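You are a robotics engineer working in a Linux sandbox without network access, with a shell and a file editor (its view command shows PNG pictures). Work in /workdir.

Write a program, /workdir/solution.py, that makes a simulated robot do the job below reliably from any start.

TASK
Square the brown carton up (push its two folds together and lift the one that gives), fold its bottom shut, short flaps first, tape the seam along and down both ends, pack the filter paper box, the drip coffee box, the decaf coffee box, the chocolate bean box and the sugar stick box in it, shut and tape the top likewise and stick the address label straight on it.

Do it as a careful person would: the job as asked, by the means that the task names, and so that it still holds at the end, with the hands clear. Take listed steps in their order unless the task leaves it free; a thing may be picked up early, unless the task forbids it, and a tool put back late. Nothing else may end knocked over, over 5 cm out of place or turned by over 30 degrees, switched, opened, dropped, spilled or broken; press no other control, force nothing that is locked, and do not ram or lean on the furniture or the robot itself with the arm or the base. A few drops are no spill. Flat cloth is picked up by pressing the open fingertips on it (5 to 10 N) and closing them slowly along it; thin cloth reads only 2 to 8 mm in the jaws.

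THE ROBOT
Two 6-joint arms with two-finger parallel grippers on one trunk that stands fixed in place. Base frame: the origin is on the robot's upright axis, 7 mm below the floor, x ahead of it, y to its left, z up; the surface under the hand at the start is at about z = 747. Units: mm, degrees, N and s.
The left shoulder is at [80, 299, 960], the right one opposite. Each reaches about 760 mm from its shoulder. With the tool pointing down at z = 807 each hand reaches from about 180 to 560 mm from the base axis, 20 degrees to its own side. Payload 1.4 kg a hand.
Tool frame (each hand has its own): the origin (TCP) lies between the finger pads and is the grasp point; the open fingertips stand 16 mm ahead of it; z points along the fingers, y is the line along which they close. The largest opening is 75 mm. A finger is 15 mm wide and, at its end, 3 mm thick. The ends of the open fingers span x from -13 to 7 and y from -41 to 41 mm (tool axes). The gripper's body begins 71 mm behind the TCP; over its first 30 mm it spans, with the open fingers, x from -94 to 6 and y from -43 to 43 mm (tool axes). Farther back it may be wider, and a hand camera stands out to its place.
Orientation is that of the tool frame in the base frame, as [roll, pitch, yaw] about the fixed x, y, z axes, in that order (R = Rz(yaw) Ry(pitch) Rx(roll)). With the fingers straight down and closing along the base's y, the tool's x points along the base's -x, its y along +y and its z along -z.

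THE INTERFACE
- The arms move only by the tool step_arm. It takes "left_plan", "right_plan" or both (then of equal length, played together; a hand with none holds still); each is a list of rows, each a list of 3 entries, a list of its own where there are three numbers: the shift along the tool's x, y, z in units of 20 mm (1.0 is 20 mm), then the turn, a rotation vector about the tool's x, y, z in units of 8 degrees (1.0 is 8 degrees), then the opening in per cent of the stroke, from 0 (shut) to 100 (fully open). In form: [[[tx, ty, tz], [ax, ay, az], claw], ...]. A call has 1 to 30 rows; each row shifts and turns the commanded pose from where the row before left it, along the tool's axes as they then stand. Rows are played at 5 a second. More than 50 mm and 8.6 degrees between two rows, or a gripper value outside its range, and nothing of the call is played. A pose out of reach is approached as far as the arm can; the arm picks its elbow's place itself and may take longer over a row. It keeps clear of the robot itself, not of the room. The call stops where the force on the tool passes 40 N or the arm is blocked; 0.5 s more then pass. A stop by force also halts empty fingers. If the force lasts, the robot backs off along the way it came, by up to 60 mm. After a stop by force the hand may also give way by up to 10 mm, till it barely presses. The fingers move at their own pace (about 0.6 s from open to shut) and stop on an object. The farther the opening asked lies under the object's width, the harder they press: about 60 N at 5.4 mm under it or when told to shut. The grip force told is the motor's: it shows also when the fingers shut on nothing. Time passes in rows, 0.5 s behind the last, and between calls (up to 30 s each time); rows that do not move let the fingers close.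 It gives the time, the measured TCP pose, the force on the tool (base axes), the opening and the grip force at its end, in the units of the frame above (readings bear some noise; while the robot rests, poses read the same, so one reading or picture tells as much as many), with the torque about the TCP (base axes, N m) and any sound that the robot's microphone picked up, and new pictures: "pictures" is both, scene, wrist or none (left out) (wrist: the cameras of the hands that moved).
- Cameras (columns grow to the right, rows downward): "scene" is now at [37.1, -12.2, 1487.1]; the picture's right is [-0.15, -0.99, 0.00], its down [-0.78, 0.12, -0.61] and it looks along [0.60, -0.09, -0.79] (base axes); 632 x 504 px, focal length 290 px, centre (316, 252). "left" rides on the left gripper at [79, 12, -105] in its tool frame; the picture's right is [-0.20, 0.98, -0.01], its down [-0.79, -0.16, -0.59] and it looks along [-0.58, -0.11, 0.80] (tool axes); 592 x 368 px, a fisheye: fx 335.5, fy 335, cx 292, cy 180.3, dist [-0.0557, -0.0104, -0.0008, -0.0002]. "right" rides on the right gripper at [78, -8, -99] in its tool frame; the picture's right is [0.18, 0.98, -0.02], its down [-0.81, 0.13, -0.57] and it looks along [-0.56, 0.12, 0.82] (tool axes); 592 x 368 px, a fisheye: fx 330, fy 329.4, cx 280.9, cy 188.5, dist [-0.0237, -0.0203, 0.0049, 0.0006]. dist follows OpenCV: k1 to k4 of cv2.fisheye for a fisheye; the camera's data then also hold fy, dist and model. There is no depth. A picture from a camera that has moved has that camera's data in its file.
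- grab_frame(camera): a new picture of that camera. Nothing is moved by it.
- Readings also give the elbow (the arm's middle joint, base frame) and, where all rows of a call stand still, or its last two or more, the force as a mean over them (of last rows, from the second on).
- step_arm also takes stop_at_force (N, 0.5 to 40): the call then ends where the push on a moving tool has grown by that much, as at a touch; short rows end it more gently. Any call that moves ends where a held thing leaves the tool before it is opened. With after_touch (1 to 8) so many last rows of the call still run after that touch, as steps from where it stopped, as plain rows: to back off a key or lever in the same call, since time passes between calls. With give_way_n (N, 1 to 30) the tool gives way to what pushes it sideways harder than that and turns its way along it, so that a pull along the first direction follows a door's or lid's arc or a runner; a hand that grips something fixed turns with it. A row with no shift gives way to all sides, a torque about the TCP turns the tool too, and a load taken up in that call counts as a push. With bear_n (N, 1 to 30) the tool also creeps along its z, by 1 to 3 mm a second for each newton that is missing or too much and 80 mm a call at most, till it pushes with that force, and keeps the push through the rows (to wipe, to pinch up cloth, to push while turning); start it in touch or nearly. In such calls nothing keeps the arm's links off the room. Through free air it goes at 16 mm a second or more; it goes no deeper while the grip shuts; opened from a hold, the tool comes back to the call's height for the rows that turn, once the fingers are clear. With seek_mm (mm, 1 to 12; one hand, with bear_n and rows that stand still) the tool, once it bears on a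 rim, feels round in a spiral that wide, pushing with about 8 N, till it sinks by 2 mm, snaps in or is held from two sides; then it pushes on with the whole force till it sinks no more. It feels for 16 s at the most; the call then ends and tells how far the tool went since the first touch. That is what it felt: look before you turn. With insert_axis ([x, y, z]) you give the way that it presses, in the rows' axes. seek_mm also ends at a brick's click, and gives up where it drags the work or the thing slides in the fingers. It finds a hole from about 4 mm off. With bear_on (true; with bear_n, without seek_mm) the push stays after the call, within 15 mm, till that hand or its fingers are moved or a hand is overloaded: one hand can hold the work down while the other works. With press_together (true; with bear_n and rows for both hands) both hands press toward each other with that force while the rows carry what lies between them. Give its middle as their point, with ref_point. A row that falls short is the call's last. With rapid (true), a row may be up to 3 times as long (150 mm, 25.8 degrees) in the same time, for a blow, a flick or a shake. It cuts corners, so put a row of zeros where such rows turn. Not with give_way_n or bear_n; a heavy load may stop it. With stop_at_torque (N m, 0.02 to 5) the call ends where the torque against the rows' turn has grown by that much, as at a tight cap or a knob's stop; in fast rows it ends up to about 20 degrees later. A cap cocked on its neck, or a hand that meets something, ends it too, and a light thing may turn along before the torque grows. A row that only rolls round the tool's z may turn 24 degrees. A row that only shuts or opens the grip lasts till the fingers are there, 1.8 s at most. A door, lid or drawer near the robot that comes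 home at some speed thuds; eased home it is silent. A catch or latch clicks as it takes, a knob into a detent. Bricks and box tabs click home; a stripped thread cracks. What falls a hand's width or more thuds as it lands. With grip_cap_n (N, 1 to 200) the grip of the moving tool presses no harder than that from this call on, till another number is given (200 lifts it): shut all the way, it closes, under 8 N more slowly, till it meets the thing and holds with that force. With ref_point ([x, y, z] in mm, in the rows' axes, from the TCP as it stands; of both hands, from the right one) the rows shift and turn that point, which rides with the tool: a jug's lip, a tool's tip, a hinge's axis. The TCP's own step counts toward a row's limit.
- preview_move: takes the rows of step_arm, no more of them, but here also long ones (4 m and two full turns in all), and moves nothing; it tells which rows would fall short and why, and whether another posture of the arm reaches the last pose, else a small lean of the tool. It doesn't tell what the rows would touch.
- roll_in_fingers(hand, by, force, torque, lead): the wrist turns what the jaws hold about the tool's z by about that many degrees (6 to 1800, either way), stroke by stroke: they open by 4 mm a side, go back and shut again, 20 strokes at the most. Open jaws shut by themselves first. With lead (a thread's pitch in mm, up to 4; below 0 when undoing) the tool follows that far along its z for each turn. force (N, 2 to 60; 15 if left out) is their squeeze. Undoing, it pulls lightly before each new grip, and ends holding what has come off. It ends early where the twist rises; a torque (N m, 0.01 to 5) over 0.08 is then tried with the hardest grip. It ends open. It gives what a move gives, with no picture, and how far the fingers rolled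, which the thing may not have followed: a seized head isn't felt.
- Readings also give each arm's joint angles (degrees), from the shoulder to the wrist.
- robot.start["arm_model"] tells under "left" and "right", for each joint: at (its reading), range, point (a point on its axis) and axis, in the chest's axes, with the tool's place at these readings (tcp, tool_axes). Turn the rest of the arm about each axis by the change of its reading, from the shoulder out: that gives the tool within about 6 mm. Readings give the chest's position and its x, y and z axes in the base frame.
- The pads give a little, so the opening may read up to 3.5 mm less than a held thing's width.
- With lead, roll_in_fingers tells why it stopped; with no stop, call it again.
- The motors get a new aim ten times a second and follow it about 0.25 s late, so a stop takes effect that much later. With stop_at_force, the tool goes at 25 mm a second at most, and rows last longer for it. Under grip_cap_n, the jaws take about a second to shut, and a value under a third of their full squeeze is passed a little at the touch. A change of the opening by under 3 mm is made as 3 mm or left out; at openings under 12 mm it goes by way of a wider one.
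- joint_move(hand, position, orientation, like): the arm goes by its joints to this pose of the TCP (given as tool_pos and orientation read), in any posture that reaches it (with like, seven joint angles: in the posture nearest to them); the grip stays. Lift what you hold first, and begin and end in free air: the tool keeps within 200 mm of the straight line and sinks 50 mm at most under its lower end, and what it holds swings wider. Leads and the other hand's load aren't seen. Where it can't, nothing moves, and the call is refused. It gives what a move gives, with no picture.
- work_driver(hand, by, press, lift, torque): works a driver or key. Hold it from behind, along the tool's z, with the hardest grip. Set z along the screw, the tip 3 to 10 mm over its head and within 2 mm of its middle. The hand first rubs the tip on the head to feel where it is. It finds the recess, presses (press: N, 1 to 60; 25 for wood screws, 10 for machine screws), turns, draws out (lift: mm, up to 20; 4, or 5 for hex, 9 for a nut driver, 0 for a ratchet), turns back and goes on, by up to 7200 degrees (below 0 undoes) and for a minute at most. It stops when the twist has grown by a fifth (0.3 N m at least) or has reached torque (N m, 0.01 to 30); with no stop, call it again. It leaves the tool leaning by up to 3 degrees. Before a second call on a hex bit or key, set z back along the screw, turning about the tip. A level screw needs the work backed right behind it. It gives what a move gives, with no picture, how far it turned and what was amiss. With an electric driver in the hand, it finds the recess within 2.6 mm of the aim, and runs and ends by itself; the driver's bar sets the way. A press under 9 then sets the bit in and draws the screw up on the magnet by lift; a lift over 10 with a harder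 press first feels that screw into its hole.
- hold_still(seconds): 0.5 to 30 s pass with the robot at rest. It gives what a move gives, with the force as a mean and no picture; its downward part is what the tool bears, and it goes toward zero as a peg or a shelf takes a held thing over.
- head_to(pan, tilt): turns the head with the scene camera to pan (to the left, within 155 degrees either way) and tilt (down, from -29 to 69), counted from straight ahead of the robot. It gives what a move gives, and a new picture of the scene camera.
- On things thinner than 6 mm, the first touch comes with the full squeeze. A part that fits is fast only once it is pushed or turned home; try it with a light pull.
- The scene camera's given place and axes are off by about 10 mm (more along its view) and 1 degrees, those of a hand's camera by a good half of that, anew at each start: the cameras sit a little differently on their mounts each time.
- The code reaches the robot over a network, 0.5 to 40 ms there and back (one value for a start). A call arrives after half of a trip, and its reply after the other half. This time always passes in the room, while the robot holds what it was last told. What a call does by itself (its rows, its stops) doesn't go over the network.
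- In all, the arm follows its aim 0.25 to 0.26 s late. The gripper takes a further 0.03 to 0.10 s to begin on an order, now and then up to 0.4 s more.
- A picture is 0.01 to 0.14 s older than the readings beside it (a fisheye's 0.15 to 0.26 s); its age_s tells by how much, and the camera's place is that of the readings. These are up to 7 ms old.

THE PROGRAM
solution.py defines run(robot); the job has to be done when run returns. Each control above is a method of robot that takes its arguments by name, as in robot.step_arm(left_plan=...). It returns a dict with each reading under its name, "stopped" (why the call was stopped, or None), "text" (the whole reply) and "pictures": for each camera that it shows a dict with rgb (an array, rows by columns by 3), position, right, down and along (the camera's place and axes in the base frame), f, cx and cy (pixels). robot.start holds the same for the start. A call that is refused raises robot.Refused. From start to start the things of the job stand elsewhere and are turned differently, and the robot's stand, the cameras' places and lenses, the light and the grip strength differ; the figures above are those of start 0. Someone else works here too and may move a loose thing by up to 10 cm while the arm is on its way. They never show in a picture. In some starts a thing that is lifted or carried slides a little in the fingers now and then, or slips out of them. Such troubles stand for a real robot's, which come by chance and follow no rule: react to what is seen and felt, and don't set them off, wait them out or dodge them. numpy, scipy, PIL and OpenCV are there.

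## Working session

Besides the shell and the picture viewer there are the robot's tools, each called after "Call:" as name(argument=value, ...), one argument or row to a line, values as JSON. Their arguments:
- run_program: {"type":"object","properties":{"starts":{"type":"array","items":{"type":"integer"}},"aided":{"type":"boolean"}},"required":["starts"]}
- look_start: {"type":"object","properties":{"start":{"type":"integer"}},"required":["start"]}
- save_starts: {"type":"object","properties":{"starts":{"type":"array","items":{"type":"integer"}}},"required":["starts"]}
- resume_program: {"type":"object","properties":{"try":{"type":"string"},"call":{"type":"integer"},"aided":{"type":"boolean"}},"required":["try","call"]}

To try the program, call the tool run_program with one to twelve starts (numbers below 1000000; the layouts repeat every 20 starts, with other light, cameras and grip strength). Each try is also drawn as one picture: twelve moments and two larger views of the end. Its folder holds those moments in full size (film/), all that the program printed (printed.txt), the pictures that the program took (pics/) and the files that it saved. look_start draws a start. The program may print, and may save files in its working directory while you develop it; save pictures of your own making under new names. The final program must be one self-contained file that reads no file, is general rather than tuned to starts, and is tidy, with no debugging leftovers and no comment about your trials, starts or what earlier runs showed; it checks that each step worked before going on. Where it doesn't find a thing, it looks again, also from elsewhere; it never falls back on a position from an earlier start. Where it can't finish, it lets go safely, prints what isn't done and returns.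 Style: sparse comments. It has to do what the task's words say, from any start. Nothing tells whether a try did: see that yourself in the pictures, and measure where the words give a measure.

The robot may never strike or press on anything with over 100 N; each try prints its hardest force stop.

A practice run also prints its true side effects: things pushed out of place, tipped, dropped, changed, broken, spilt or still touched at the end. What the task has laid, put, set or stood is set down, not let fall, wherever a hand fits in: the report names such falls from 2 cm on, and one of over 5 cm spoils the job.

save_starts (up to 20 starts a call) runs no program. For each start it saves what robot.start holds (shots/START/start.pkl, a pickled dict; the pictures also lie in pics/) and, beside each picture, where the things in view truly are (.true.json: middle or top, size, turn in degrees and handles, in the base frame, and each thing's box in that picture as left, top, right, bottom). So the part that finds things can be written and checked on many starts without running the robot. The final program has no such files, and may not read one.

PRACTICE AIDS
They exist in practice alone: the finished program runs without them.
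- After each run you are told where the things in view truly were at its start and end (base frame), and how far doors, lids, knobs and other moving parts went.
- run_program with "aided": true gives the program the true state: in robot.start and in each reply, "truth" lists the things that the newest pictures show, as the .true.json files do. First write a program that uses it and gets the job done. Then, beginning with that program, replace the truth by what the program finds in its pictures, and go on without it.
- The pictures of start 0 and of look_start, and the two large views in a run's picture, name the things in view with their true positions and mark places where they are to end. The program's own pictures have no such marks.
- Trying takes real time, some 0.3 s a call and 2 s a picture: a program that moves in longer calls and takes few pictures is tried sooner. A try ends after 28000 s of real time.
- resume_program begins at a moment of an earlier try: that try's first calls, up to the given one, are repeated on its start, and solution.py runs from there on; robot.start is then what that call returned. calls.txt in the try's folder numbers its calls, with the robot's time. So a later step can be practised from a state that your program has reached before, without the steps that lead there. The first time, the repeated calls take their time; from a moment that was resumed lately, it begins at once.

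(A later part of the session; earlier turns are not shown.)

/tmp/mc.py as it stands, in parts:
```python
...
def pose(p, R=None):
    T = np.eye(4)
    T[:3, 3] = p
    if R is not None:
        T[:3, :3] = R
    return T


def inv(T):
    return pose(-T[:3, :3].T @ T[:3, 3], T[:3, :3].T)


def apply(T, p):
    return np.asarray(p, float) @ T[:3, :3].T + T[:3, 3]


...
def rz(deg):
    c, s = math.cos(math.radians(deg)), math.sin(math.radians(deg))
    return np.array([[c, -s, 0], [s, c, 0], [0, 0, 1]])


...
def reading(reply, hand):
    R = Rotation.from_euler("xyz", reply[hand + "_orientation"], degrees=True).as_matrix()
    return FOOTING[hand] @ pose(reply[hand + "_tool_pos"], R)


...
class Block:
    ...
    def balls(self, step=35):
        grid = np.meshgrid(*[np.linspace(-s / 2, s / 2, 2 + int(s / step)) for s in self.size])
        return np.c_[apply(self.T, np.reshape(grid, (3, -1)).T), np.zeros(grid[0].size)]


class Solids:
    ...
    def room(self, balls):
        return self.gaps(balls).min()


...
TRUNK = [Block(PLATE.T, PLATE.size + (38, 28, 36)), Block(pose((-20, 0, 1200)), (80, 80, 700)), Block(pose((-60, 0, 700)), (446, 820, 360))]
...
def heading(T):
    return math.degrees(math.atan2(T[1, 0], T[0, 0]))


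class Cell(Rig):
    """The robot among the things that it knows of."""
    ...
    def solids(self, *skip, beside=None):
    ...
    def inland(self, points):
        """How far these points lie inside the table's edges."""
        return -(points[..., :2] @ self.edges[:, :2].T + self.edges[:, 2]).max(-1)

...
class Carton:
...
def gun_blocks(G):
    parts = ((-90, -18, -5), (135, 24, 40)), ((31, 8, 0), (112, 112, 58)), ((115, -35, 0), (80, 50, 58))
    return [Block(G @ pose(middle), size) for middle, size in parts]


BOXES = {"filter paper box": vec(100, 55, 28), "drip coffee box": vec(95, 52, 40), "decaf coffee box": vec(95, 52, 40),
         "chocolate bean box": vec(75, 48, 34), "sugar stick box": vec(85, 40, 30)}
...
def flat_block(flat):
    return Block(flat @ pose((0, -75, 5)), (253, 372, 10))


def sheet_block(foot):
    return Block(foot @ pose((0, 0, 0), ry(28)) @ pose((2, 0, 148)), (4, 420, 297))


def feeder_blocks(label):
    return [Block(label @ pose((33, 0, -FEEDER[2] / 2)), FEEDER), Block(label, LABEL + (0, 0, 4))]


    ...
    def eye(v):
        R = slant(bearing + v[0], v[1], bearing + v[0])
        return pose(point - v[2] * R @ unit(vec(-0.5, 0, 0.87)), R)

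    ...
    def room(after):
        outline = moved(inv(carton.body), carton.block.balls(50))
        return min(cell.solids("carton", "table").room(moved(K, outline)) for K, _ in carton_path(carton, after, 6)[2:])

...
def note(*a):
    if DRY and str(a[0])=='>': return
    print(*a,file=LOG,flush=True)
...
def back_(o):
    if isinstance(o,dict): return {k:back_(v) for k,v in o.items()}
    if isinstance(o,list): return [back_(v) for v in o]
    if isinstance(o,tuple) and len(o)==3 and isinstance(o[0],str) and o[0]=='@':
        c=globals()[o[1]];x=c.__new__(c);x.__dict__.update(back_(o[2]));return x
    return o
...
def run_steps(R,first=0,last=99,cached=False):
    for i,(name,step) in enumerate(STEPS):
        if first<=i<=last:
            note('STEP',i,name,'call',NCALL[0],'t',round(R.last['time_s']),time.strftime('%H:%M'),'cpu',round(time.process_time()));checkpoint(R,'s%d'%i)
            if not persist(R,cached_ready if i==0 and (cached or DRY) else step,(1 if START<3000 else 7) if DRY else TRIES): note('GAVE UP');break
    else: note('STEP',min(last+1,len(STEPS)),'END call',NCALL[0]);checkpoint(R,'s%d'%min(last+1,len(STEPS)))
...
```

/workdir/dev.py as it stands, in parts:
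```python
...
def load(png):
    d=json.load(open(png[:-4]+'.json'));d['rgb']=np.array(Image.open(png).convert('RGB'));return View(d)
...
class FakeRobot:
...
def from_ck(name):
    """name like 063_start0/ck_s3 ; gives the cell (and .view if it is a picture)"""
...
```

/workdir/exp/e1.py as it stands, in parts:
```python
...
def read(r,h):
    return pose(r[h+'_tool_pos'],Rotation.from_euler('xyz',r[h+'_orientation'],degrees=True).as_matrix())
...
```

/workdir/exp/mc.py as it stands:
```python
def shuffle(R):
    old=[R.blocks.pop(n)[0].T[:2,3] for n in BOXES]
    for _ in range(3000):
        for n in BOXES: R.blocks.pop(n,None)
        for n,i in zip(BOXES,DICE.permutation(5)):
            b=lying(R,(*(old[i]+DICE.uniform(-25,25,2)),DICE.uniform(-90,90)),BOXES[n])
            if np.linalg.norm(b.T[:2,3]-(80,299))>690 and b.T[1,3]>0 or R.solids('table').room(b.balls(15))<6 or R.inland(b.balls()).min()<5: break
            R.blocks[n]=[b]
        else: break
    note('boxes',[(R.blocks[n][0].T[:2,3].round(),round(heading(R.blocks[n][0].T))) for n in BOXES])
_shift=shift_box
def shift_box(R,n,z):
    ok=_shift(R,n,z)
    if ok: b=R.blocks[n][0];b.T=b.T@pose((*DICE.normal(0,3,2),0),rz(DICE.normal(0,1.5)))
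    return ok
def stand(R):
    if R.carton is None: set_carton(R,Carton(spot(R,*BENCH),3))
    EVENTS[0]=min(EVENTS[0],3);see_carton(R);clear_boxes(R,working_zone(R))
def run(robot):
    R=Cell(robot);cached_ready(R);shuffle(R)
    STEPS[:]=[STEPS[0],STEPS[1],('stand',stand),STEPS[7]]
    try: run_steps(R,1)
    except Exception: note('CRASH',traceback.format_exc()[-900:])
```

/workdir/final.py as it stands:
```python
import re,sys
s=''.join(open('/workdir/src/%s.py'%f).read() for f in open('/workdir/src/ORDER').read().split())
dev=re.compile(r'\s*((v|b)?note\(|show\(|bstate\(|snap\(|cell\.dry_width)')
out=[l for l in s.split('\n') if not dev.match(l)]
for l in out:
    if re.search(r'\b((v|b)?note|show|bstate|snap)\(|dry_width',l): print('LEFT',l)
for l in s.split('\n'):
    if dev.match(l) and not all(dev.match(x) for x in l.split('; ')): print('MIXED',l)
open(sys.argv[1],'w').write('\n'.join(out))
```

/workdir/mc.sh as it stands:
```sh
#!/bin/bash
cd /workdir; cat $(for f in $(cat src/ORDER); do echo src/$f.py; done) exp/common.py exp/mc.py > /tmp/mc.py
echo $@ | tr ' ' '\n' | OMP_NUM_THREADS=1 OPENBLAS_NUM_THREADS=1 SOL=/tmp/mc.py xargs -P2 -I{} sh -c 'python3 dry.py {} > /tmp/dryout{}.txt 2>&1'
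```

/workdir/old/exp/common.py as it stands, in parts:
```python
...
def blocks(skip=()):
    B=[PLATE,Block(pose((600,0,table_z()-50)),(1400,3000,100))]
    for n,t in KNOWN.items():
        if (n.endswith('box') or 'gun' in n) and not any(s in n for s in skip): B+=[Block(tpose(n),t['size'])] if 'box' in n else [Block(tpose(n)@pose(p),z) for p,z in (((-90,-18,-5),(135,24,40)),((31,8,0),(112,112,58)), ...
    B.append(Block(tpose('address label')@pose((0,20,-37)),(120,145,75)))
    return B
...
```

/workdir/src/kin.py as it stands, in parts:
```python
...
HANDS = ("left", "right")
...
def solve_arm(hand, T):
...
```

View /workdir/v/a.png

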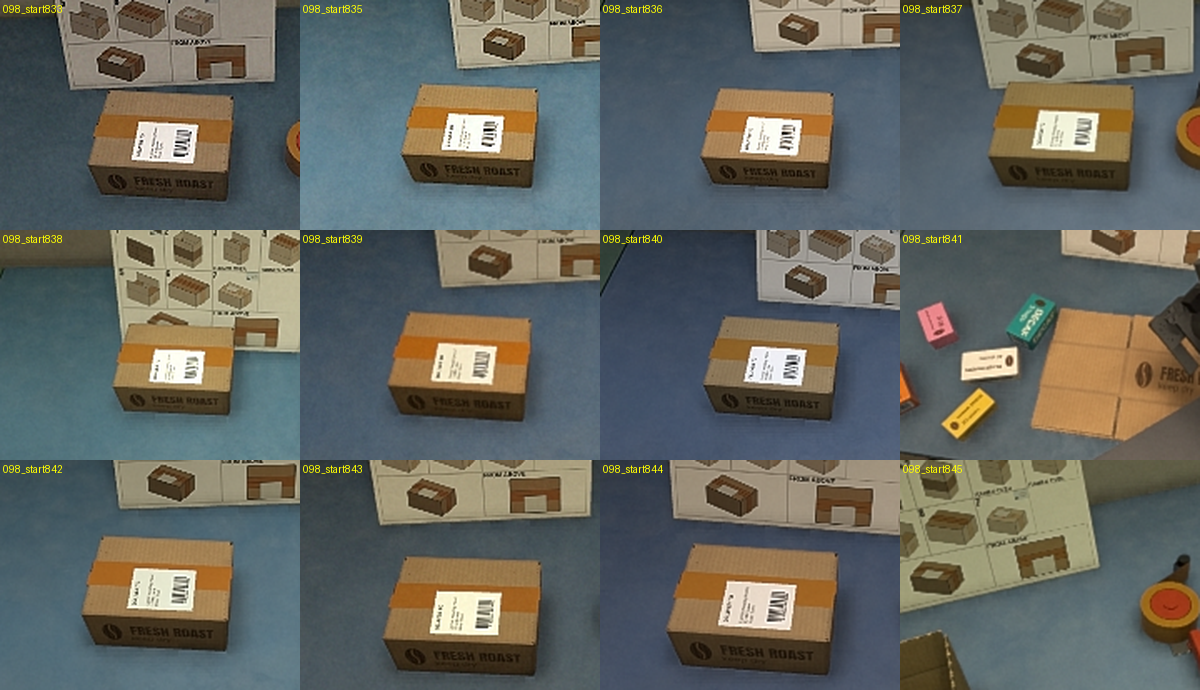

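View /workdir/runs/098_start841/film.png

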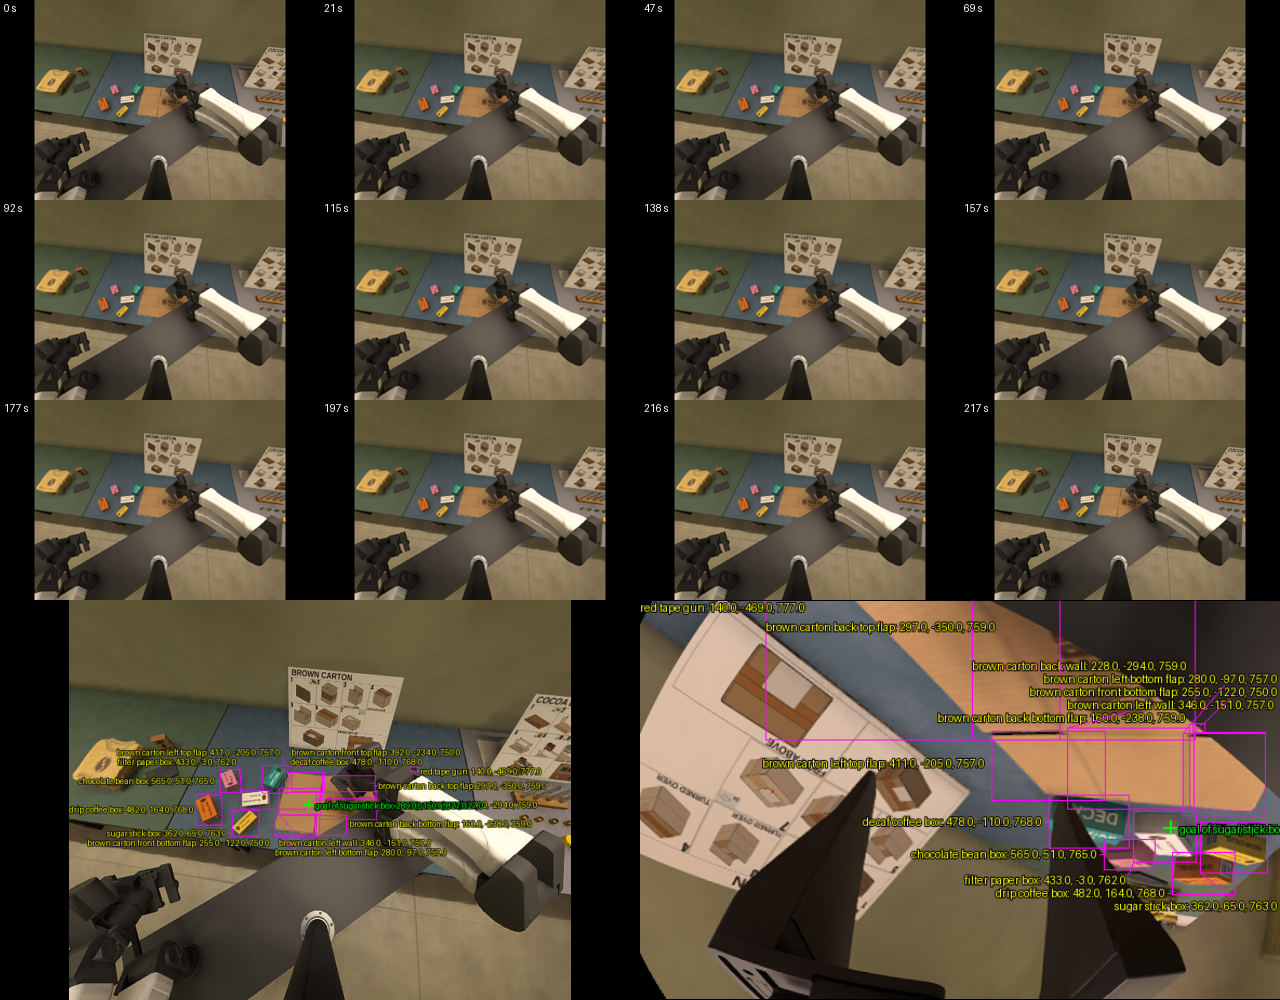

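```bash
cd /workdir; ls shots | tr '\n' ' '
```

```text
0 1 10 100 101 102 103 104 105 106 107 108 109 11 110 111 112 113 114 115 116 117 118 119 12 120 121 122 123 124 125 126 127 128 129 13 130 131 132 133 134 135 136 137 138 139 14 141 15 16 161 17 18 181 19 2 201 21 3 341 361 381 4 401 41 421 441 461 481 5 501 521 541 561 6 61 7 700 702 703 704 705 706 707 708 709 710 711 712 713 714 715 716 717 718 719 720 722 723 724 725 726 727 728 729 730 731 732 733 734 735 736 737 738 739 740 742 743 744 745 746 747 748 749 750 751 752 753 754 755 756 757 758 759 760 762 763 764 765 766 767 768 769 770 771 772 773 774 775 776 777 778 779 780 788 791 795 8 81 9 
```

Call:
save_starts(
  starts=[841],
)

```text
shots/841: start.pkl, pics/000_scene.true.json, pics/000_right.true.json, pics/000_left.true.json
```

```bash
cd /workdir && sed -n '/^PARK/,/^def [a-z_]*(/p' src/*.py | head -12; sed -n '/^def survey/,/^def /p' src/calib.py; sed -n '/^LIMITS/p' src/kin.py; cat > /tmp/t4.py <<'EOF'
exec(open('/workdir/dev.py').read())
Q={h:[] for h in HANDS}
for s in sorted(map(int,os.listdir('shots'))):
    r=FakeRobot(s).start
    q={h:solve_arm(h,reading(r,h)) for h in HANDS}
    pan=r['head pan, tilt'][0] if 'head pan, tilt' in r else 0
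    if abs(pan)>25 or min(m for _,m in q.values())<8:
        if s%20!=1 or s>500: print(s,round(pan),*['%s m%.0f p%s'%(q[h][0].round(),q[h][1],np.round(r[h+'_tool_pos'])) for h in HANDS])
    else:
        for h in HANDS: Q[h].append(np.r_[q[h][0],r[h+'_tool_pos']])
for h in HANDS: print(h,np.min(Q[h],0).round(),np.max(Q[h],0).round(),len(Q[h]))
EOF
python3 /tmp/t4.py
```

```text
PARK = (-50, -5, 105, 72, 90, 0)
FINGERTIPS = np.array([[4.6, -39.1, 16], [4.6, 39.3, 16]])


def find_fingertips(views, mount):
def survey(rig):
    """Pictures from many postures, for calibrating the joints' zeros and the cameras' mounts."""
    for h in HANDS:
        rig.go(h, chain(h, vec(*PARK))[-1], STROKE, joints=True, speed=200)
    views = [rig.look(gaze=(25, 45)), rig.look(gaze=(-25, 45)), rig.look()]
    for h in HANDS:
        for q in SURVEY:
            rig.go(h, chain(h, vec(*q))[-1], joints=True, speed=200, dwell=2)
            views.insert(0, rig.look(h))
        rig.go(h, chain(h, vec(*PARK))[-1], joints=True, speed=200)
    return views
LIMITS = np.array([[-148, 173], [-88, 118], [2, 175], [-88, 88], [2, 178], [-118, 118]], float)
3 11 [ -7.  -4. 103.  82.  91.  -7.] m6 p[ 261.  332. 1004.] [-10.   8. 104.  69.  91. -10.] m19 p[ 313. -356.  945.]
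5 -11 [-34.   5.  95.  80.  91. -34.] m8 p[259. 464. 997.] [31. 16. 81. 82. 90. 31.] m6 p[ 312. -123. 1003.]
9 7 [-7. -2. 98. 83. 91. -8.] m5 p[ 278.  336. 1016.] [-12.   7. 102.  72.  91. -12.] m16 p[ 310. -366.  959.]
12 -6 [10.  5. 93. 81. 91. 10.] m7 p[ 309.  249. 1004.] [46. 20. 76. 83. 91. 45.] m5 p[ 270.  -43. 1000.]
17 8 [  3.  -4. 101.  82.  91.   3.] m6 p[ 271.  290. 1010.] [53. 35. 62. 82. 91. 53.] m6 p[272.  40. 964.]
102 -6 [ 7.  2. 91. 87. 91.  7.] m1 p[ 292.  268. 1031.] [36. 24. 81. 75. 91. 35.] m13 p[326. -80. 958.]
106 10 [-55.   2.  97.  81.  91. -55.] m7 p[ 174.  531. 1004.] [-14.  28.  78.  74.  90. -14.] m14 p[ 400. -396.  945.]
111 -3 [26.  8. 93. 79. 90. 26.] m9 p[294. 162. 997.] [43. 15. 80. 84. 91. 43.] m4 p[ 268.  -67. 1011.]
112 -3 [ 11.   6. 103.  70.  91.  11.] m18 p[313. 245. 958.] [50. 29. 67. 84. 89. 50.] m4 p[272.   6. 985.]
113 4 [-58.   1.  97.  81.  91. -58.] m7 p[ 158.  538. 1008.] [50. 29. 73. 78. 90. 50.] m10 p[273.   8. 963.]
120 -2 [-45.   4. 100.  75.  91. -45.] m13 p[221. 510. 980.] [43. 16. 81. 83. 90. 43.] m5 p[ 267.  -64. 1005.]
123 9 [-2.  8. 87. 86. 91. -3.] m2 p[ 316.  315. 1019.] [-10.   7.  98.  76.  91. -10.] m12 p[ 314. -356.  976.]
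127 10 [-21.  -4. 104.  79.  91. -21.] m9 p[254. 393. 998.] [53. 36. 59. 85. 90. 53.] m3 p[270.  42. 975.]
131 -3 [-42.   4.  93.  82.  91. -42.] m6 p[ 229.  498. 1011.] [42. 13. 89. 77. 91. 43.] m11 p[266. -74. 984.]
132 -8 [ 2. -4. 97. 87. 91.  2.] m1 p[ 268.  293. 1029.] [49. 26. 79. 75. 89. 48.] m13 p[271.  -6. 954.]
134 6 [-50.   2.  96.  80.  91. -50.] m8 p[ 198.  521. 1006.] [47. 23. 83. 73. 89. 47.] m15 p[271. -20. 949.]
135 -4 [10.  6. 88. 85. 90. 10.] m3 p[ 309.  246. 1023.] [46. 21. 85. 73. 89. 46.] m15 p[271. -31. 955.]
138 2 [  8.   2. 103.  74.  91.   8.] m14 p[298. 263. 978.] [47. 22. 77. 80. 89. 46.] m8 p[270. -26. 985.]
501 -35 [ -0. -51. 163.  27.  90. -15.] m12 p[247. 311. 877.] [ -1. -51. 164.  28.  89. -17.] m11 p[ 244. -313.  875.]
521 -30 [-18.   7. 102.  71.  91. -18.] m17 p[303. 394. 960.] [ 0. 24. 79. 76. 89. -0.] m12 p[ 398. -298.  961.]
541 7 [ 4. -2. 98. 84. 91.  4.] m4 p[ 278.  283. 1018.] [49. 27. 78. 74. 89. 49.] m14 p[273.   1. 948.]
561 7 [-22.   5.  91.  84.  91. -22.] m4 p[ 285.  413. 1018.] [-10.   8. 104.  69.  90. -10.] m19 p[ 314. -352.  949.]
700 -5 [13.  9. 85. 85. 91. 13.] m3 p[ 324.  231. 1020.] [46. 21. 80. 78. 91. 46.] m10 p[273. -36. 977.]
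703 8 [-10.   4.  95.  83.  90. -10.] m5 p[ 294.  348. 1009.] [-10.   8. 104.  69.  91. -10.] m19 p[ 313. -357.  947.]
704 6 [-20.   3.  94.  82.  90. -20.] m6 p[ 287.  395. 1011.] [54. 36. 64. 79. 91. 53.] m9 p[271.  44. 951.]
713 3 [-58.   1.  92.  85.  91. -58.] m3 p[ 161.  537. 1027.] [52. 32. 68. 79. 91. 51.] m9 p[274.  23. 960.]
714 7 [-50.   4.  93.  83.  91. -50.] m5 p[ 200.  525. 1013.] [46. 20. 84. 75. 90. 46.] m13 p[272. -38. 964.]
715 -2 [ 9.  4. 96. 80. 91.  9.] m8 p[ 303.  255. 1001.] [49. 26. 80. 73. 90. 48.] m15 p[275.  -5. 947.]
717 8 [-12. -11. 111.  80.  90. -13.] m8 p[234. 346. 995.] [54. 37. 58. 84. 91. 54.] m4 p[271.  50. 966.]
720 -5 [11.  7. 87. 85. 91. 11.] m3 p[ 313.  246. 1024.] [43. 15. 85. 78. 90. 43.] m10 p[270. -65. 992.]
725 -11 [-33.   5.  92.  83.  91. -33.] m5 p[ 258.  463. 1013.] [19. 18. 89. 72. 89. 19.] m16 p[ 350. -181.  956.]
727 -3 [-48.   4.  94.  82.  91. -48.] m6 p[ 208.  518. 1009.] [44. 17. 82. 80. 90. 44.] m8 p[269. -56. 991.]
731 -3 [-42.   4.  93.  82.  91. -42.] m6 p[ 230.  499. 1014.] [44. 17. 88. 74. 91. 45.] m14 p[271. -52. 965.]
733 5 [-58.   1.  97.  82.  91. -58.] m6 p[ 159.  538. 1011.] [51. 30. 74. 76. 90. 50.] m12 p[272.  16. 949.]
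736 5 [12.  7. 97. 78. 89. 11.] m10 p[307. 238. 983.] [47. 23. 76. 80. 91. 47.] m8 p[274. -27. 985.]
738 -4 [-51.   3.  92.  84.  91. -51.] m4 p[ 194.  525. 1020.] [46. 22. 85. 72. 90. 46.] m16 p[272. -31. 951.]
746 3 [-55.   2.  97.  81.  91. -55.] m7 p[ 174.  531. 1007.] [-14.  28.  78.  74.  91. -14.] m14 p[ 400. -398.  945.]
750 -4 [ 9.  4. 95. 81. 91.  9.] m7 p[ 303.  256. 1004.] [-21.   6. 102.  72.  91. -20.] m16 p[ 295. -408.  964.]
751 -2 [-43.   5.  95.  80.  90. -42.] m8 p[ 231.  499. 1000.] [45. 19. 84. 76. 91. 46.] m12 p[273. -42. 971.]
753 3 [ -5. -12. 111.  82.  89.  -6.] m6 p[ 230.  317. 1001.] [50. 29. 71. 79. 90. 50.] m9 p[273.  10. 965.]
754 0 [-50.   4.  93.  83.  91. -50.] m5 p[ 200.  522. 1014.] [46. 21. 85. 74. 89. 46.] m14 p[270. -33. 959.]
755 1 [10.  6. 87. 87. 89. 10.] m1 p[ 306.  248. 1032.] [-19.   6.  97.  78.  91. -18.] m10 p[ 297. -397.  986.]
757 11 [-17.  14.  93.  73.  90. -18.] m15 p[337. 398. 964.] [54. 37. 59. 84. 91. 54.] m4 p[271.  49. 966.]
762 -4 [ 9.  3. 95. 81. 90.  8.] m7 p[ 300.  256. 1006.] [46. 20. 87. 72. 91. 46.] m16 p[272. -39. 951.]
765 -10 [21. 20. 87. 72. 91. 21.] m16 p[360. 171. 952.] [27.  9. 90. 81. 89. 27.] m7 p[ 295. -156. 1004.]
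770 -11 [-46.   4.  94.  81.  91. -46.] m7 p[ 218.  511. 1006.] [-21.   7. 103.  70.  91. -21.] m18 p[ 295. -408.  956.]
773 5 [-24.   7.  92.  81.  91. -24.] m7 p[ 294.  425. 1004.] [51. 30. 74. 76. 90. 50.] m12 p[272.  14. 951.]
774 4 [ 3. -3. 97. 86. 89.  3.] m2 p[ 272.  286. 1026.] [47. 23. 81. 75. 89. 47.] m13 p[271. -21. 960.]
777 9 [-21.   7.  87.  86.  91. -21.] m2 p[ 298.  410. 1024.] [51. 32. 64. 84. 89. 51.] m4 p[271.  24. 980.]
778 -4 [  4.  -2. 109.  72.  90.   4.] m16 p[280. 280. 968.] [48. 24. 75. 81. 89. 47.] m7 p[272. -16. 984.]
795 2 [-48.   3. 100.  77.  90. -48.] m11 p[209. 516. 986.] [44. 18. 80. 82. 91. 44.] m6 p[ 270.  -54. 1000.]
841 -31 [ -0. -51. 163.  27.  90. -15.] m12 p[247. 311. 877.] [ -0. -51. 164.  28.  89. -17.] m11 p[ 244. -313.  875.]
left [-62.  -8.  81.  68.  89. -62. 156. 178. 946.] [  20.   23.  119.   80.   91.   20.  374.  630. 1001.] 95
right [ -26.    6.   64.   69.   89.  -26.  259. -472.  941.] [ 54.  36. 105.  80.  91.  53. 402.  44. 993.] 95
```

```bash
cd /workdir && cat > /tmp/t5.py <<'EOF'
exec(open('/workdir/dev.py').read())
from_ck('')
def xyz(T): return '%4d %4d %4d'%(T[0,3],T[1,3],heading(T))
for s in range(20):
    d=back_(pickle.load(open('/workdir/cal/%d_seen.pkl'%s,'rb')));c=Cell.__new__(Cell);c.__dict__.update(d)
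    S=c.blocks['sheet'][0].T;S=S@inv(sheet_block(np.eye(4)).T)
    M=np.mean([c.blocks[n][0].T[:2,3] for n in BOXES]+[T[:2,3] for T in (c.flat,c.gun_home,c.label)],0)
    print('%2d'%s,'sheet',xyz(S),'flat',xyz(c.flat),'gun',xyz(c.gun_home),'label',xyz(c.label),'|| rel sheet:',*[xyz(inv(S)@T)+' |' for T in (c.flat,c.gun_home,c.label)],M.round())
print(d.keys())
EOF
python3 /tmp/t5.py; for d in /tmp/dry_start6[0-9][0-9][0-9]; do echo -n "${d##*start} $(tail -1 $d/log.txt | cut -c1-30); "; done
```

```text
 0 sheet  702  -39   -3 flat  435   50   -3 gun  470 -283    6 label  371 -430   -3 || rel sheet: -271   75    0 | -218 -256    9 | -309 -407    0 | [479.  86.]
 1 sheet  634   52    5 flat  354   98    5 gun  433 -234    3 label  368 -386    5 || rel sheet: -274   73    0 | -226 -265   -2 | -306 -411    0 | [337. 155.]
 2 sheet  750    7    3 flat  473   61    3 gun  535 -274   -4 label  466 -422    3 || rel sheet: -273   69    0 | -229 -269   -7 | -307 -413    0 | [482.  99.]
 3 sheet  758   88    2 flat  466  230  -24 gun  469 -186   -4 label  533 -373   13 || rel sheet: -286  153  -26 | -299 -263   -6 | -243 -452   11 | [514. 180.]
 4 sheet  704  124   -4 flat  332  185   15 gun  469 -152  -10 label  301 -328   10 || rel sheet: -375   33   20 | -214 -293   -6 | -368 -481   14 | [439. 233.]
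 5 sheet  751  -85   -6 flat  444   -1  -11 gun  490 -357  -11 label  450 -532  -30 || rel sheet: -313   51   -5 | -230 -297   -5 | -251 -475  -24 | [535. -36.]
 6 sheet  630 -102   -7 flat  365   21    8 gun  399 -283  -10 label  319 -444  -28 || rel sheet: -279   86   16 | -204 -211   -2 | -261 -380  -20 | [420.  53.]
 7 sheet  726  245   18 flat  530  220  -26 gun  558 -144  -25 label  412 -306   -9 || rel sheet: -193   38  -45 | -284 -315  -43 | -474 -422  -27 | [509. 285.]
 8 sheet  740  -47   -3 flat  496  170  -24 gun  468 -220  -15 label  367 -386  -25 || rel sheet: -256  203  -21 | -261 -188  -12 | -353 -360  -21 | [529. 145.]
 9 sheet  691  -20    5 flat  364   88   -9 gun  475 -211   -3 label  415 -401   18 || rel sheet: -315  139  -14 | -233 -169   -9 | -310 -353   12 | [409. 162.]
10 sheet  576 -188    0 flat  388   22   -3 gun  351 -296   -2 label  318 -511    2 || rel sheet: -184  213   -4 | -225 -105   -3 | -262 -320    1 | [393.  83.]
11 sheet  750    6   -4 flat  444   22   17 gun  496 -292    2 label  533 -473  -11 || rel sheet: -306   -9   22 | -228 -318    7 | -176 -496   -7 | [511.  82.]
12 sheet  628  -42  -14 flat  273   74   12 gun  386 -296  -15 label  303 -483  -21 || rel sheet: -373   26   26 | -173 -305   -1 | -208 -506   -6 | [381.  89.]
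13 sheet  679  110    3 flat  428  169   18 gun  468 -187   14 label  377 -376   17 || rel sheet: -247   75   14 | -230 -283   10 | -334 -465   14 | [404. 188.]
14 sheet  793   45    0 flat  518  119    0 gun  557 -220    8 label  478 -362   -1 || rel sheet: -275   70    1 | -232 -269    9 | -308 -412    0 | [540. 160.]
15 sheet  730  -42    4 flat  399   84   14 gun  524 -234    8 label  439 -405  -10 || rel sheet: -318  153    9 | -220 -174    3 | -319 -337  -15 | [518. 127.]
16 sheet  787  -44    1 flat  513   62  -11 gun  493 -257   -7 label  583 -447   15 || rel sheet: -272  111  -12 | -297 -208   -8 | -211 -399   14 | [564.  89.]
17 sheet  671   70    6 flat  356  155    0 gun  476 -170   22 label  470 -353  -12 || rel sheet: -304  118   -5 | -220 -218   16 | -245 -399  -19 | [426. 213.]
18 sheet  586   34   -2 flat  435   99   -9 gun  348 -264   19 label  329 -410    1 || rel sheet: -153   57   -6 | -221 -310   22 | -233 -457    4 | [387. 114.]
19 sheet  758  -24    5 flat  452   44   11 gun  506 -285   36 label  483 -476    8 || rel sheet: -298   97    5 | -276 -236   30 | -317 -423    3 | [495.  89.]
dict_keys(['table', 'edges', 'blocks', 'flat', 'gun_home', 'label', 'white', 'card_light'])
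6000   close sugar 1; 6005 STEP 4 END call 203; 6011 STEP 4 END call 235; 6016   close decaf 0; 
```

```bash
cd /workdir && cat > exp/lay.py <<'EOF'
_ready=cached_ready
def cached_ready(R):
    _ready(R);U=DICE.uniform;R.table=U(727,756);R.blocks={'trunk':TRUNK,'table':[Block(pose((600,0,R.table-50)),(1400,3000,100))]}
    left,x0=U(495,735),U(-85,85);S=pose((430,0,R.table),rz(U(-7,7)))@pose((x0-430,left,0))
    at=lambda x,y,z,a:S@pose((x,y,z),rz(U(-a,a)))
    R.edges=ConvexHull(np.maximum(apply(S,np.array([(x,y,0) for x in (235,900) for y in (0,-1150)]))[:,:2],(185,-2000))).equations
    def fits(n,g,gap_=8):
        if R.solids('table','trunk').room(np.vstack([b.balls(15) for b in g]))>gap_: R.blocks[n]=g;return True
    while 1:
        R.blocks={k:R.blocks[k] for k in('trunk','table')}
        R.flat=at(430+U(-75,75),-510+U(-20,70),0,26);R.gun_home=at(470+U(-55,55),-845+U(-25,25),29,25);R.label=at(415+U(-85,85),-1020+U(-35,35),75,25)
        if fits('sheet',[sheet_block(at(712+U(-60,60),-600+U(-120,120),0,12))]) and fits('carton',[flat_block(R.flat)]) and fits('gun',gun_blocks(R.gun_home)) and fits('feeder',feeder_blocks(R.label),15): break
    for n in BOXES:
        while 1:
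            b=Block(at(U(270,650),U(-620,-90),BOXES[n][2]/2,90),BOXES[n])
            if np.linalg.norm(b.T[:2,3]-(80,299))<680 and R.inland(b.balls()).min()>5 and fits(n,[b],15): break
    note('LAY',round(R.table),*['%d %d %d |'%(*T[:2,3],heading(T)) for T in (R.flat,R.gun_home,R.label,R.blocks['sheet'][0].T)],round(left),round(x0))
def run(robot):
    R=Cell(robot)
    try: run_steps(R)
    except Exception: note('CRASH',traceback.format_exc()[-900:])
EOF
sed 's#exp/mc.py#exp/lay.py#; s#/tmp/mc.py#/tmp/lay.py#g' mc.sh > lay.sh; chmod +x lay.sh; cat > res.sh <<'EOF'
#!/bin/bash
ok=0; for n in $(seq $1 $2); do f=/tmp/dry_start$n/log.txt; [ -f $f ] || continue; if tail -1 $f | grep -q END; then ok=$((ok+1)); else echo "$n $(grep -h -e LAY $f | cut -c1-100)"; grep -h -e TROUBLE -e Error $f | tail -1 | cut -c1-150; tail -1 $f | cut -c1-40; fi; done; echo ok $ok
EOF
chmod +x res.sh; cat src/label.py
```

```text
# On the near flap and along the seam, as the instruction sheet shows.
LABEL_SPOT = pose((-24, 0, 0), rz(-90))
PINCH, END_FOR_END = pose((0, 0, 9)), pose((0, 0, 0), rz(180))


def label_grip(skew=10, flip=-1):
    """The hand on the label's near edge, one finger above it and one below."""
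    R = rz(skew) @ axes((1, 0, 0), x=(0, math.copysign(1, flip), 0))
    return pose((10 - LABEL[0] / 2, -30 * math.sin(math.radians(skew)), 0), R) @ inv(PINCH)


def bent(grip, bend, twist=0):
    """The same hold, with the label's edge bent up as the hand slopes."""
    pinch = grip @ PINCH
    return pose(pinch[:3, 3], rotv((twist, bend, 0)) @ pinch[:3, :3]) @ inv(PINCH)


def peeling_way(label, skew, flip, bend, twist):
    marks = -31 * rz(skew)[:, 0], (0, 0, 0), (0, 0, bend / 9), (-3, 0, 25), (0, 0, 100)
    return [label @ pose(p) @ bent(label_grip(skew, flip), bend, twist) for p in marks]


def peeling_plan(cell):
    balls, solids = hand_balls(24)[8:], Solids(cell.solids("feeder").blocks + cell.blocks["feeder"][:1])

    def score(v):
        strain = np.abs(v - (0, 0, 15, 0)) @ (0.06, 0, 0.1, 0.15) + 3 * max(math.hypot(*v[2:]) - 40, 0)
        strain += max(10 - v[0] if v[1] > 0 else v[0] - 25, 0)
        return min(12, *(ease("right", T, balls, solids) for T in peeling_way(cell.label, *v))) - strain

    seeds = [(skew, flip, 15, -skew / 4) for skew in (-55, -25, 0, 30, 60) for flip in (-1, 1)]
    return search(score, (-75, -1, 0, -25), (75, 1, 40, 25), 11.8, 200, seeds)[1]


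def hold_label(cell, hand, grip):
    cell.label_grip = grip
    cell.hold(hand, "label", moved(inv(grip), np.array([[0, 0, 0, 62]])))


def peel_label(cell):
    see_label(cell)
    v = peeling_plan(cell)
    note('label plan', v)
    way = peeling_way(cell.label, *v)
    cell.travel("right", way[0], 24)
    cell.settle("right")
    cell.move({"right": way[1:3]}, speed=30)
    cell.settle("right")
    cell.grip("right", 0, grip_cap_n=40)
    cell.taken_at = way[2]
    hold_label(cell, "right", label_grip(*v[:2]))
    cell.move({"right": way[3:]}, speed=30)
    snap(cell, 'off')


def fit_label(cell, expected, pivot, span):
    """The label, shifted from where it is expected and turned about a point of it."""
    def posed(v):
        return expected @ pose(pivot + vec(*v[:2], 0), rz(v[2])) @ pose(-pivot)

    view = cell.look()
    weights = weighed(filled(view, blobs(coloured(view, "sheet"), 100)), hidden(cell, view))
    weights[view.cover([b.corners() for b in cell.blocks.get("sheet", [])], 1)] = 0
    v, quality, _ = match([(view, weights, lambda v: [Block(posed(v), LABEL).corners()])], np.zeros(3), span)
    note('  held label', v, round(quality, 2))
    return posed(v) if quality > 0.6 else None


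def show_label(cell, hand, place):
    """Holds the label up to the head, to see how it lies in the hand."""
    cell.travel(hand, place @ cell.label_grip, speed=120)
    cell.settle(hand)
    found = fit_label(cell, cell.at(hand) @ inv(cell.label_grip), (cell.label_grip @ PINCH)[:3, 3], (10, 10, 50))
    if found is None:
        cell.hold(hand)
        raise Trouble("the label is not seen in the %s hand" % hand)
    hold_label(cell, hand, inv(found) @ cell.at(hand))
    snap(cell, 'shown')
    return found


def facing_head(point):
    return pose(point, axes(unit(EYE - point), x=(1, 0, 0)))


def meeting_ease(cell, label):
    stage = {"right": Goal(label @ cell.label_grip), "left": Goal(label @ END_FOR_END @ label_grip())}
    room = [ease(h, stage[h].T @ pose((0, 0, z)), hand_balls(44), cell.solids()) for h in HANDS for z in (0, -45)]
    return min(room) if min(room) < 0 else min(25, cell.apart(stage), *room)


def label_meeting(cell):
    """Where the right hand can offer the label, either side up, so that the left one gets at its far edge."""
    over = 180 * (cell.label_grip[2, 1] > 0)

    def place(v):
        return facing_head(v[:3] + cell.table * UP) @ pose((0, 0, 0), rotv((*v[3:5], 0)) @ rz(v[5]) @ rx(over))

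    seeds = [(275, y, 365, 0, 17, turn) for y in (-80, -40, 0, 50) for turn in range(60, 140, 10)]
    return place(search(lambda v: meeting_ease(cell, place(v)) - max(math.hypot(*v[3:5]) - 15, 0) / 2,
                        (250, -120, 240, -30, -30, 30), (330, 100, 390, 30, 30, 160), 24, seeds=seeds)[1])


def pass_label(cell):
    """The right hand may have had to take it at a slant; the left one takes it square, as laying it straight needs."""
    for _ in range(3):
        label = show_label(cell, "right", label_meeting(cell))
        if meeting_ease(cell, label) > 8:
            break
    T = label @ END_FOR_END @ label_grip()
    cell.travel("left", T @ pose((0, 0, -45)), 44)
    cell.go("left", T, speed=40)
    cell.settle("left")
    snap(cell, 'offered')
    cell.grip("left", 0, grip_cap_n=40)
    cell.grip("right", 24)
    cell.hold("right")
    hold_label(cell, "left", label_grip())
    cell.taken_at = laying_way(cell, cell.carton.rim @ LABEL_SPOT)[2]
    cell.go("right", pose(-20 * label[:3, 0]) @ cell.aim("right") @ pose((0, 0, -35)), speed=30)
    snap(cell, 'passed')
    cell.rest("right")


def laying_way(cell, target):
    """From above the lid down onto it, and the way off the label."""
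    return [target @ pose(p) @ bent(cell.label_grip, 28) for p in ((18, 0, 68), (6, 0, 30), (0, 0, 5), (-35, 0, 12))]


def pinning_hand(cell, target, beside):
    """How the right hand stands to press on the label, clear of the left one."""
    balls, solids = hand_balls(0), cell.solids("carton")

    def score(v):
        stages = [{"right": Goal(tip(apply(target, (x, 0, z)), slant(*v)), push=-force * UP), "left": Goal(T)}
                  for T in beside for x, z, force in ((-15, 0, 9), (-15, 0, 0), (-15, 40, 0), (42, 40, 0))]
        room = [min(cell.apart(s, balls), ease("right", s["right"].T, balls, solids)) for s in stages]
        return min(20, *room) - v[1] / 10

    return slant(*search(score, (-30, 0, -180), (180, 45, 180), 19, 200)[1])


def lay_label(cell):
    show_label(cell, "left", facing_head(apply(cell.carton.rim, (-80, 0, 120))) @ pose((0, 0, 0), rz(-90) @ ry(15)))
    target = see_carton(cell).rim @ LABEL_SPOT
    way = laying_way(cell, target)
    pinning = pinning_hand(cell, target, way[2:])

    def pin(x, z=0, force=0):
        return Goal(tip(apply(target, (x, 0, z)), pinning), 0, -force * UP)

    cell.go("left", way[0], speed=60, joints=True)
    cell.settle("left")
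    snap(cell, 'over')
    cell.move({"left": way[1:3]}, speed=30)
    cell.settle("left", within=2)
    snap(cell, 'laid')
    cell.hold("left")
    cell.label_laid = True
    try:
        cell.travel("right", pin(30, 40).T, 0, grip_cap_n=200)
        cell.move({"right": [pin(x, *a) for x in (35, 12, -12) for a in ((12,), (0,), (0, 9), (0, 9), (0,), (12,))][:-2]}, speed=40, dwell=2)
        snap(cell, 'pinned')
    finally:
        cell.grip("left", 12, grip_cap_n=200)
        cell.go("left", way[3], speed=20)
    snap(cell, 'away')
    cell.move({"right": [pin(-12), pin(-12, 12), pin(30, 40)]}, speed=40)
    cell.rest()


def label_on_lid(cell):
    found = fit_label(cell, see_carton(cell).rim @ LABEL_SPOT, np.zeros(3), (25, 25, 25))
    if found is None:
        raise Trouble("the label is not seen on the carton")
    return found


def rub_label(cell):
    label = label_on_lid(cell)

    def dab(x, z=0, force=0):
        return Goal(label @ tip((x, 0, z), slant(80, 12, 0)), 44, -force * UP)

    cell.travel("left", dab(0, 20).T, 44)
    cell.move({"left": [dab(x, *a) for x in (0, 20, 39, -20, -39) for a in ((12,), (0,), (0, 9), (0, 9), (0,), (12,))]}, speed=50)
    cell.rest()
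    snap(cell, 'done')


def stick_label(cell):
    if not cell.label_laid:
        if not any(cell.holding.values()):
            to_bench(cell, FOLDING, lambda: np.all(np.less(gap(cell.carton.place, spot(cell, *FOLDING)), (45, 14))))
            peel_label(cell)
        if cell.holding["right"]:
            pass_label(cell)
        lay_label(cell)
    rub_label(cell)
    if abs(heading(inv(label_on_lid(cell)) @ cell.carton.rim @ LABEL_SPOT)) > 8:
        raise Trouble("the label does not lie straight on the carton")
```

```bash
cd /workdir && sleep 420; ./res.sh 6000 6300; grep -c aside /tmp/dry_start6[0-9][0-9][0-9]/log.txt | tr '\n' ' ' | sed 's#/tmp/dry_start##g; s#/log.txt##g'; python3 final.py solution.py; python3 lint.py solution.py all
```

```text
6045 
TROUBLE slipped make_room:2804 clear_boxes:2487 <genexpr>:2487 shift_box:3080
STEP 3 pack the boxes call 121 t 291 01:
6051 
TROUBLE slipped pack_boxes:2834 pack_box:2570 take_box:2320 bstate:3035
pack decaf coffee box 8 [11.7 38.9] 8
ok 8
6000:0 6002:0 6005:0 6010:2 6011:0 6014:0 6016:0 6025:0 6045:0 6051:0 unused ['run']
```

```bash
cd /workdir && grep -v "^carton@\|fist\|close" /tmp/dry_start6010/log.txt | cut -c1-100 | grep -B6 -A5 aside | head -40; pkill -f mc.sh; pkill xargs; (nohup nice ./lay.sh $(seq 3200 3329) > /dev/null 2>&1 &)
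```

```text
STEP 3 pack the boxes call 46 t 100 01:16 cpu 28
pack filter paper box 7 [39.  -8.6] 7
  scatter filte [359. 393.] 98 [100.  55.  28.]
TROUBLE moved pack_boxes:2834 pack_box:2570 take_box:2308 confirm_box:3031
pack filter paper box 7 [39.  -2.8] -7
fetch filter paper box -40 -40 [ 2.9  5.  -1.3  5.  48.3] [358. 398.] 99
aside [456. -25.]
fetch drip coffee box -46 -41 [ 0.4 19.7 -8.4  5.  76.4] [298. 405.] -82
fetch drip coffee box -39 -39 [ 0.5  5.  21.5  5.  94.3] [297. 410.] -82
shift decaf coffee box left 0 12 [-10.   4.  -1.  12.] [473. 460.  -5.]
  scatter decaf [488. 284.] -23 [95. 52. 40.]
TROUBLE moved pack_boxes:2834 pack_box:2566 get_past_carton:2505 clear_boxes:2487
pack filter paper box 7 [35.2 -6.8] 0
fetch filter paper box -39 -39 [ 0.5  5.  40.8  5.   1.1] [360. 388.] 98
aside [456. -25.]
shift decaf coffee box left 0 12 [-6.  6. -0. 11.] [475. 445. -25.]
  scatter decaf [571. 233.] -14 [95. 52. 40.]
TROUBLE moved pack_boxes:2834 pack_box:2566 get_past_carton:2505 clear_boxes:2487
pack filter paper box 5 [37.9 -6.5] 2
fetch filter paper box -39 -39 [ 0.5  5.  40.8  5.   1.1] [360. 388.] 98
```

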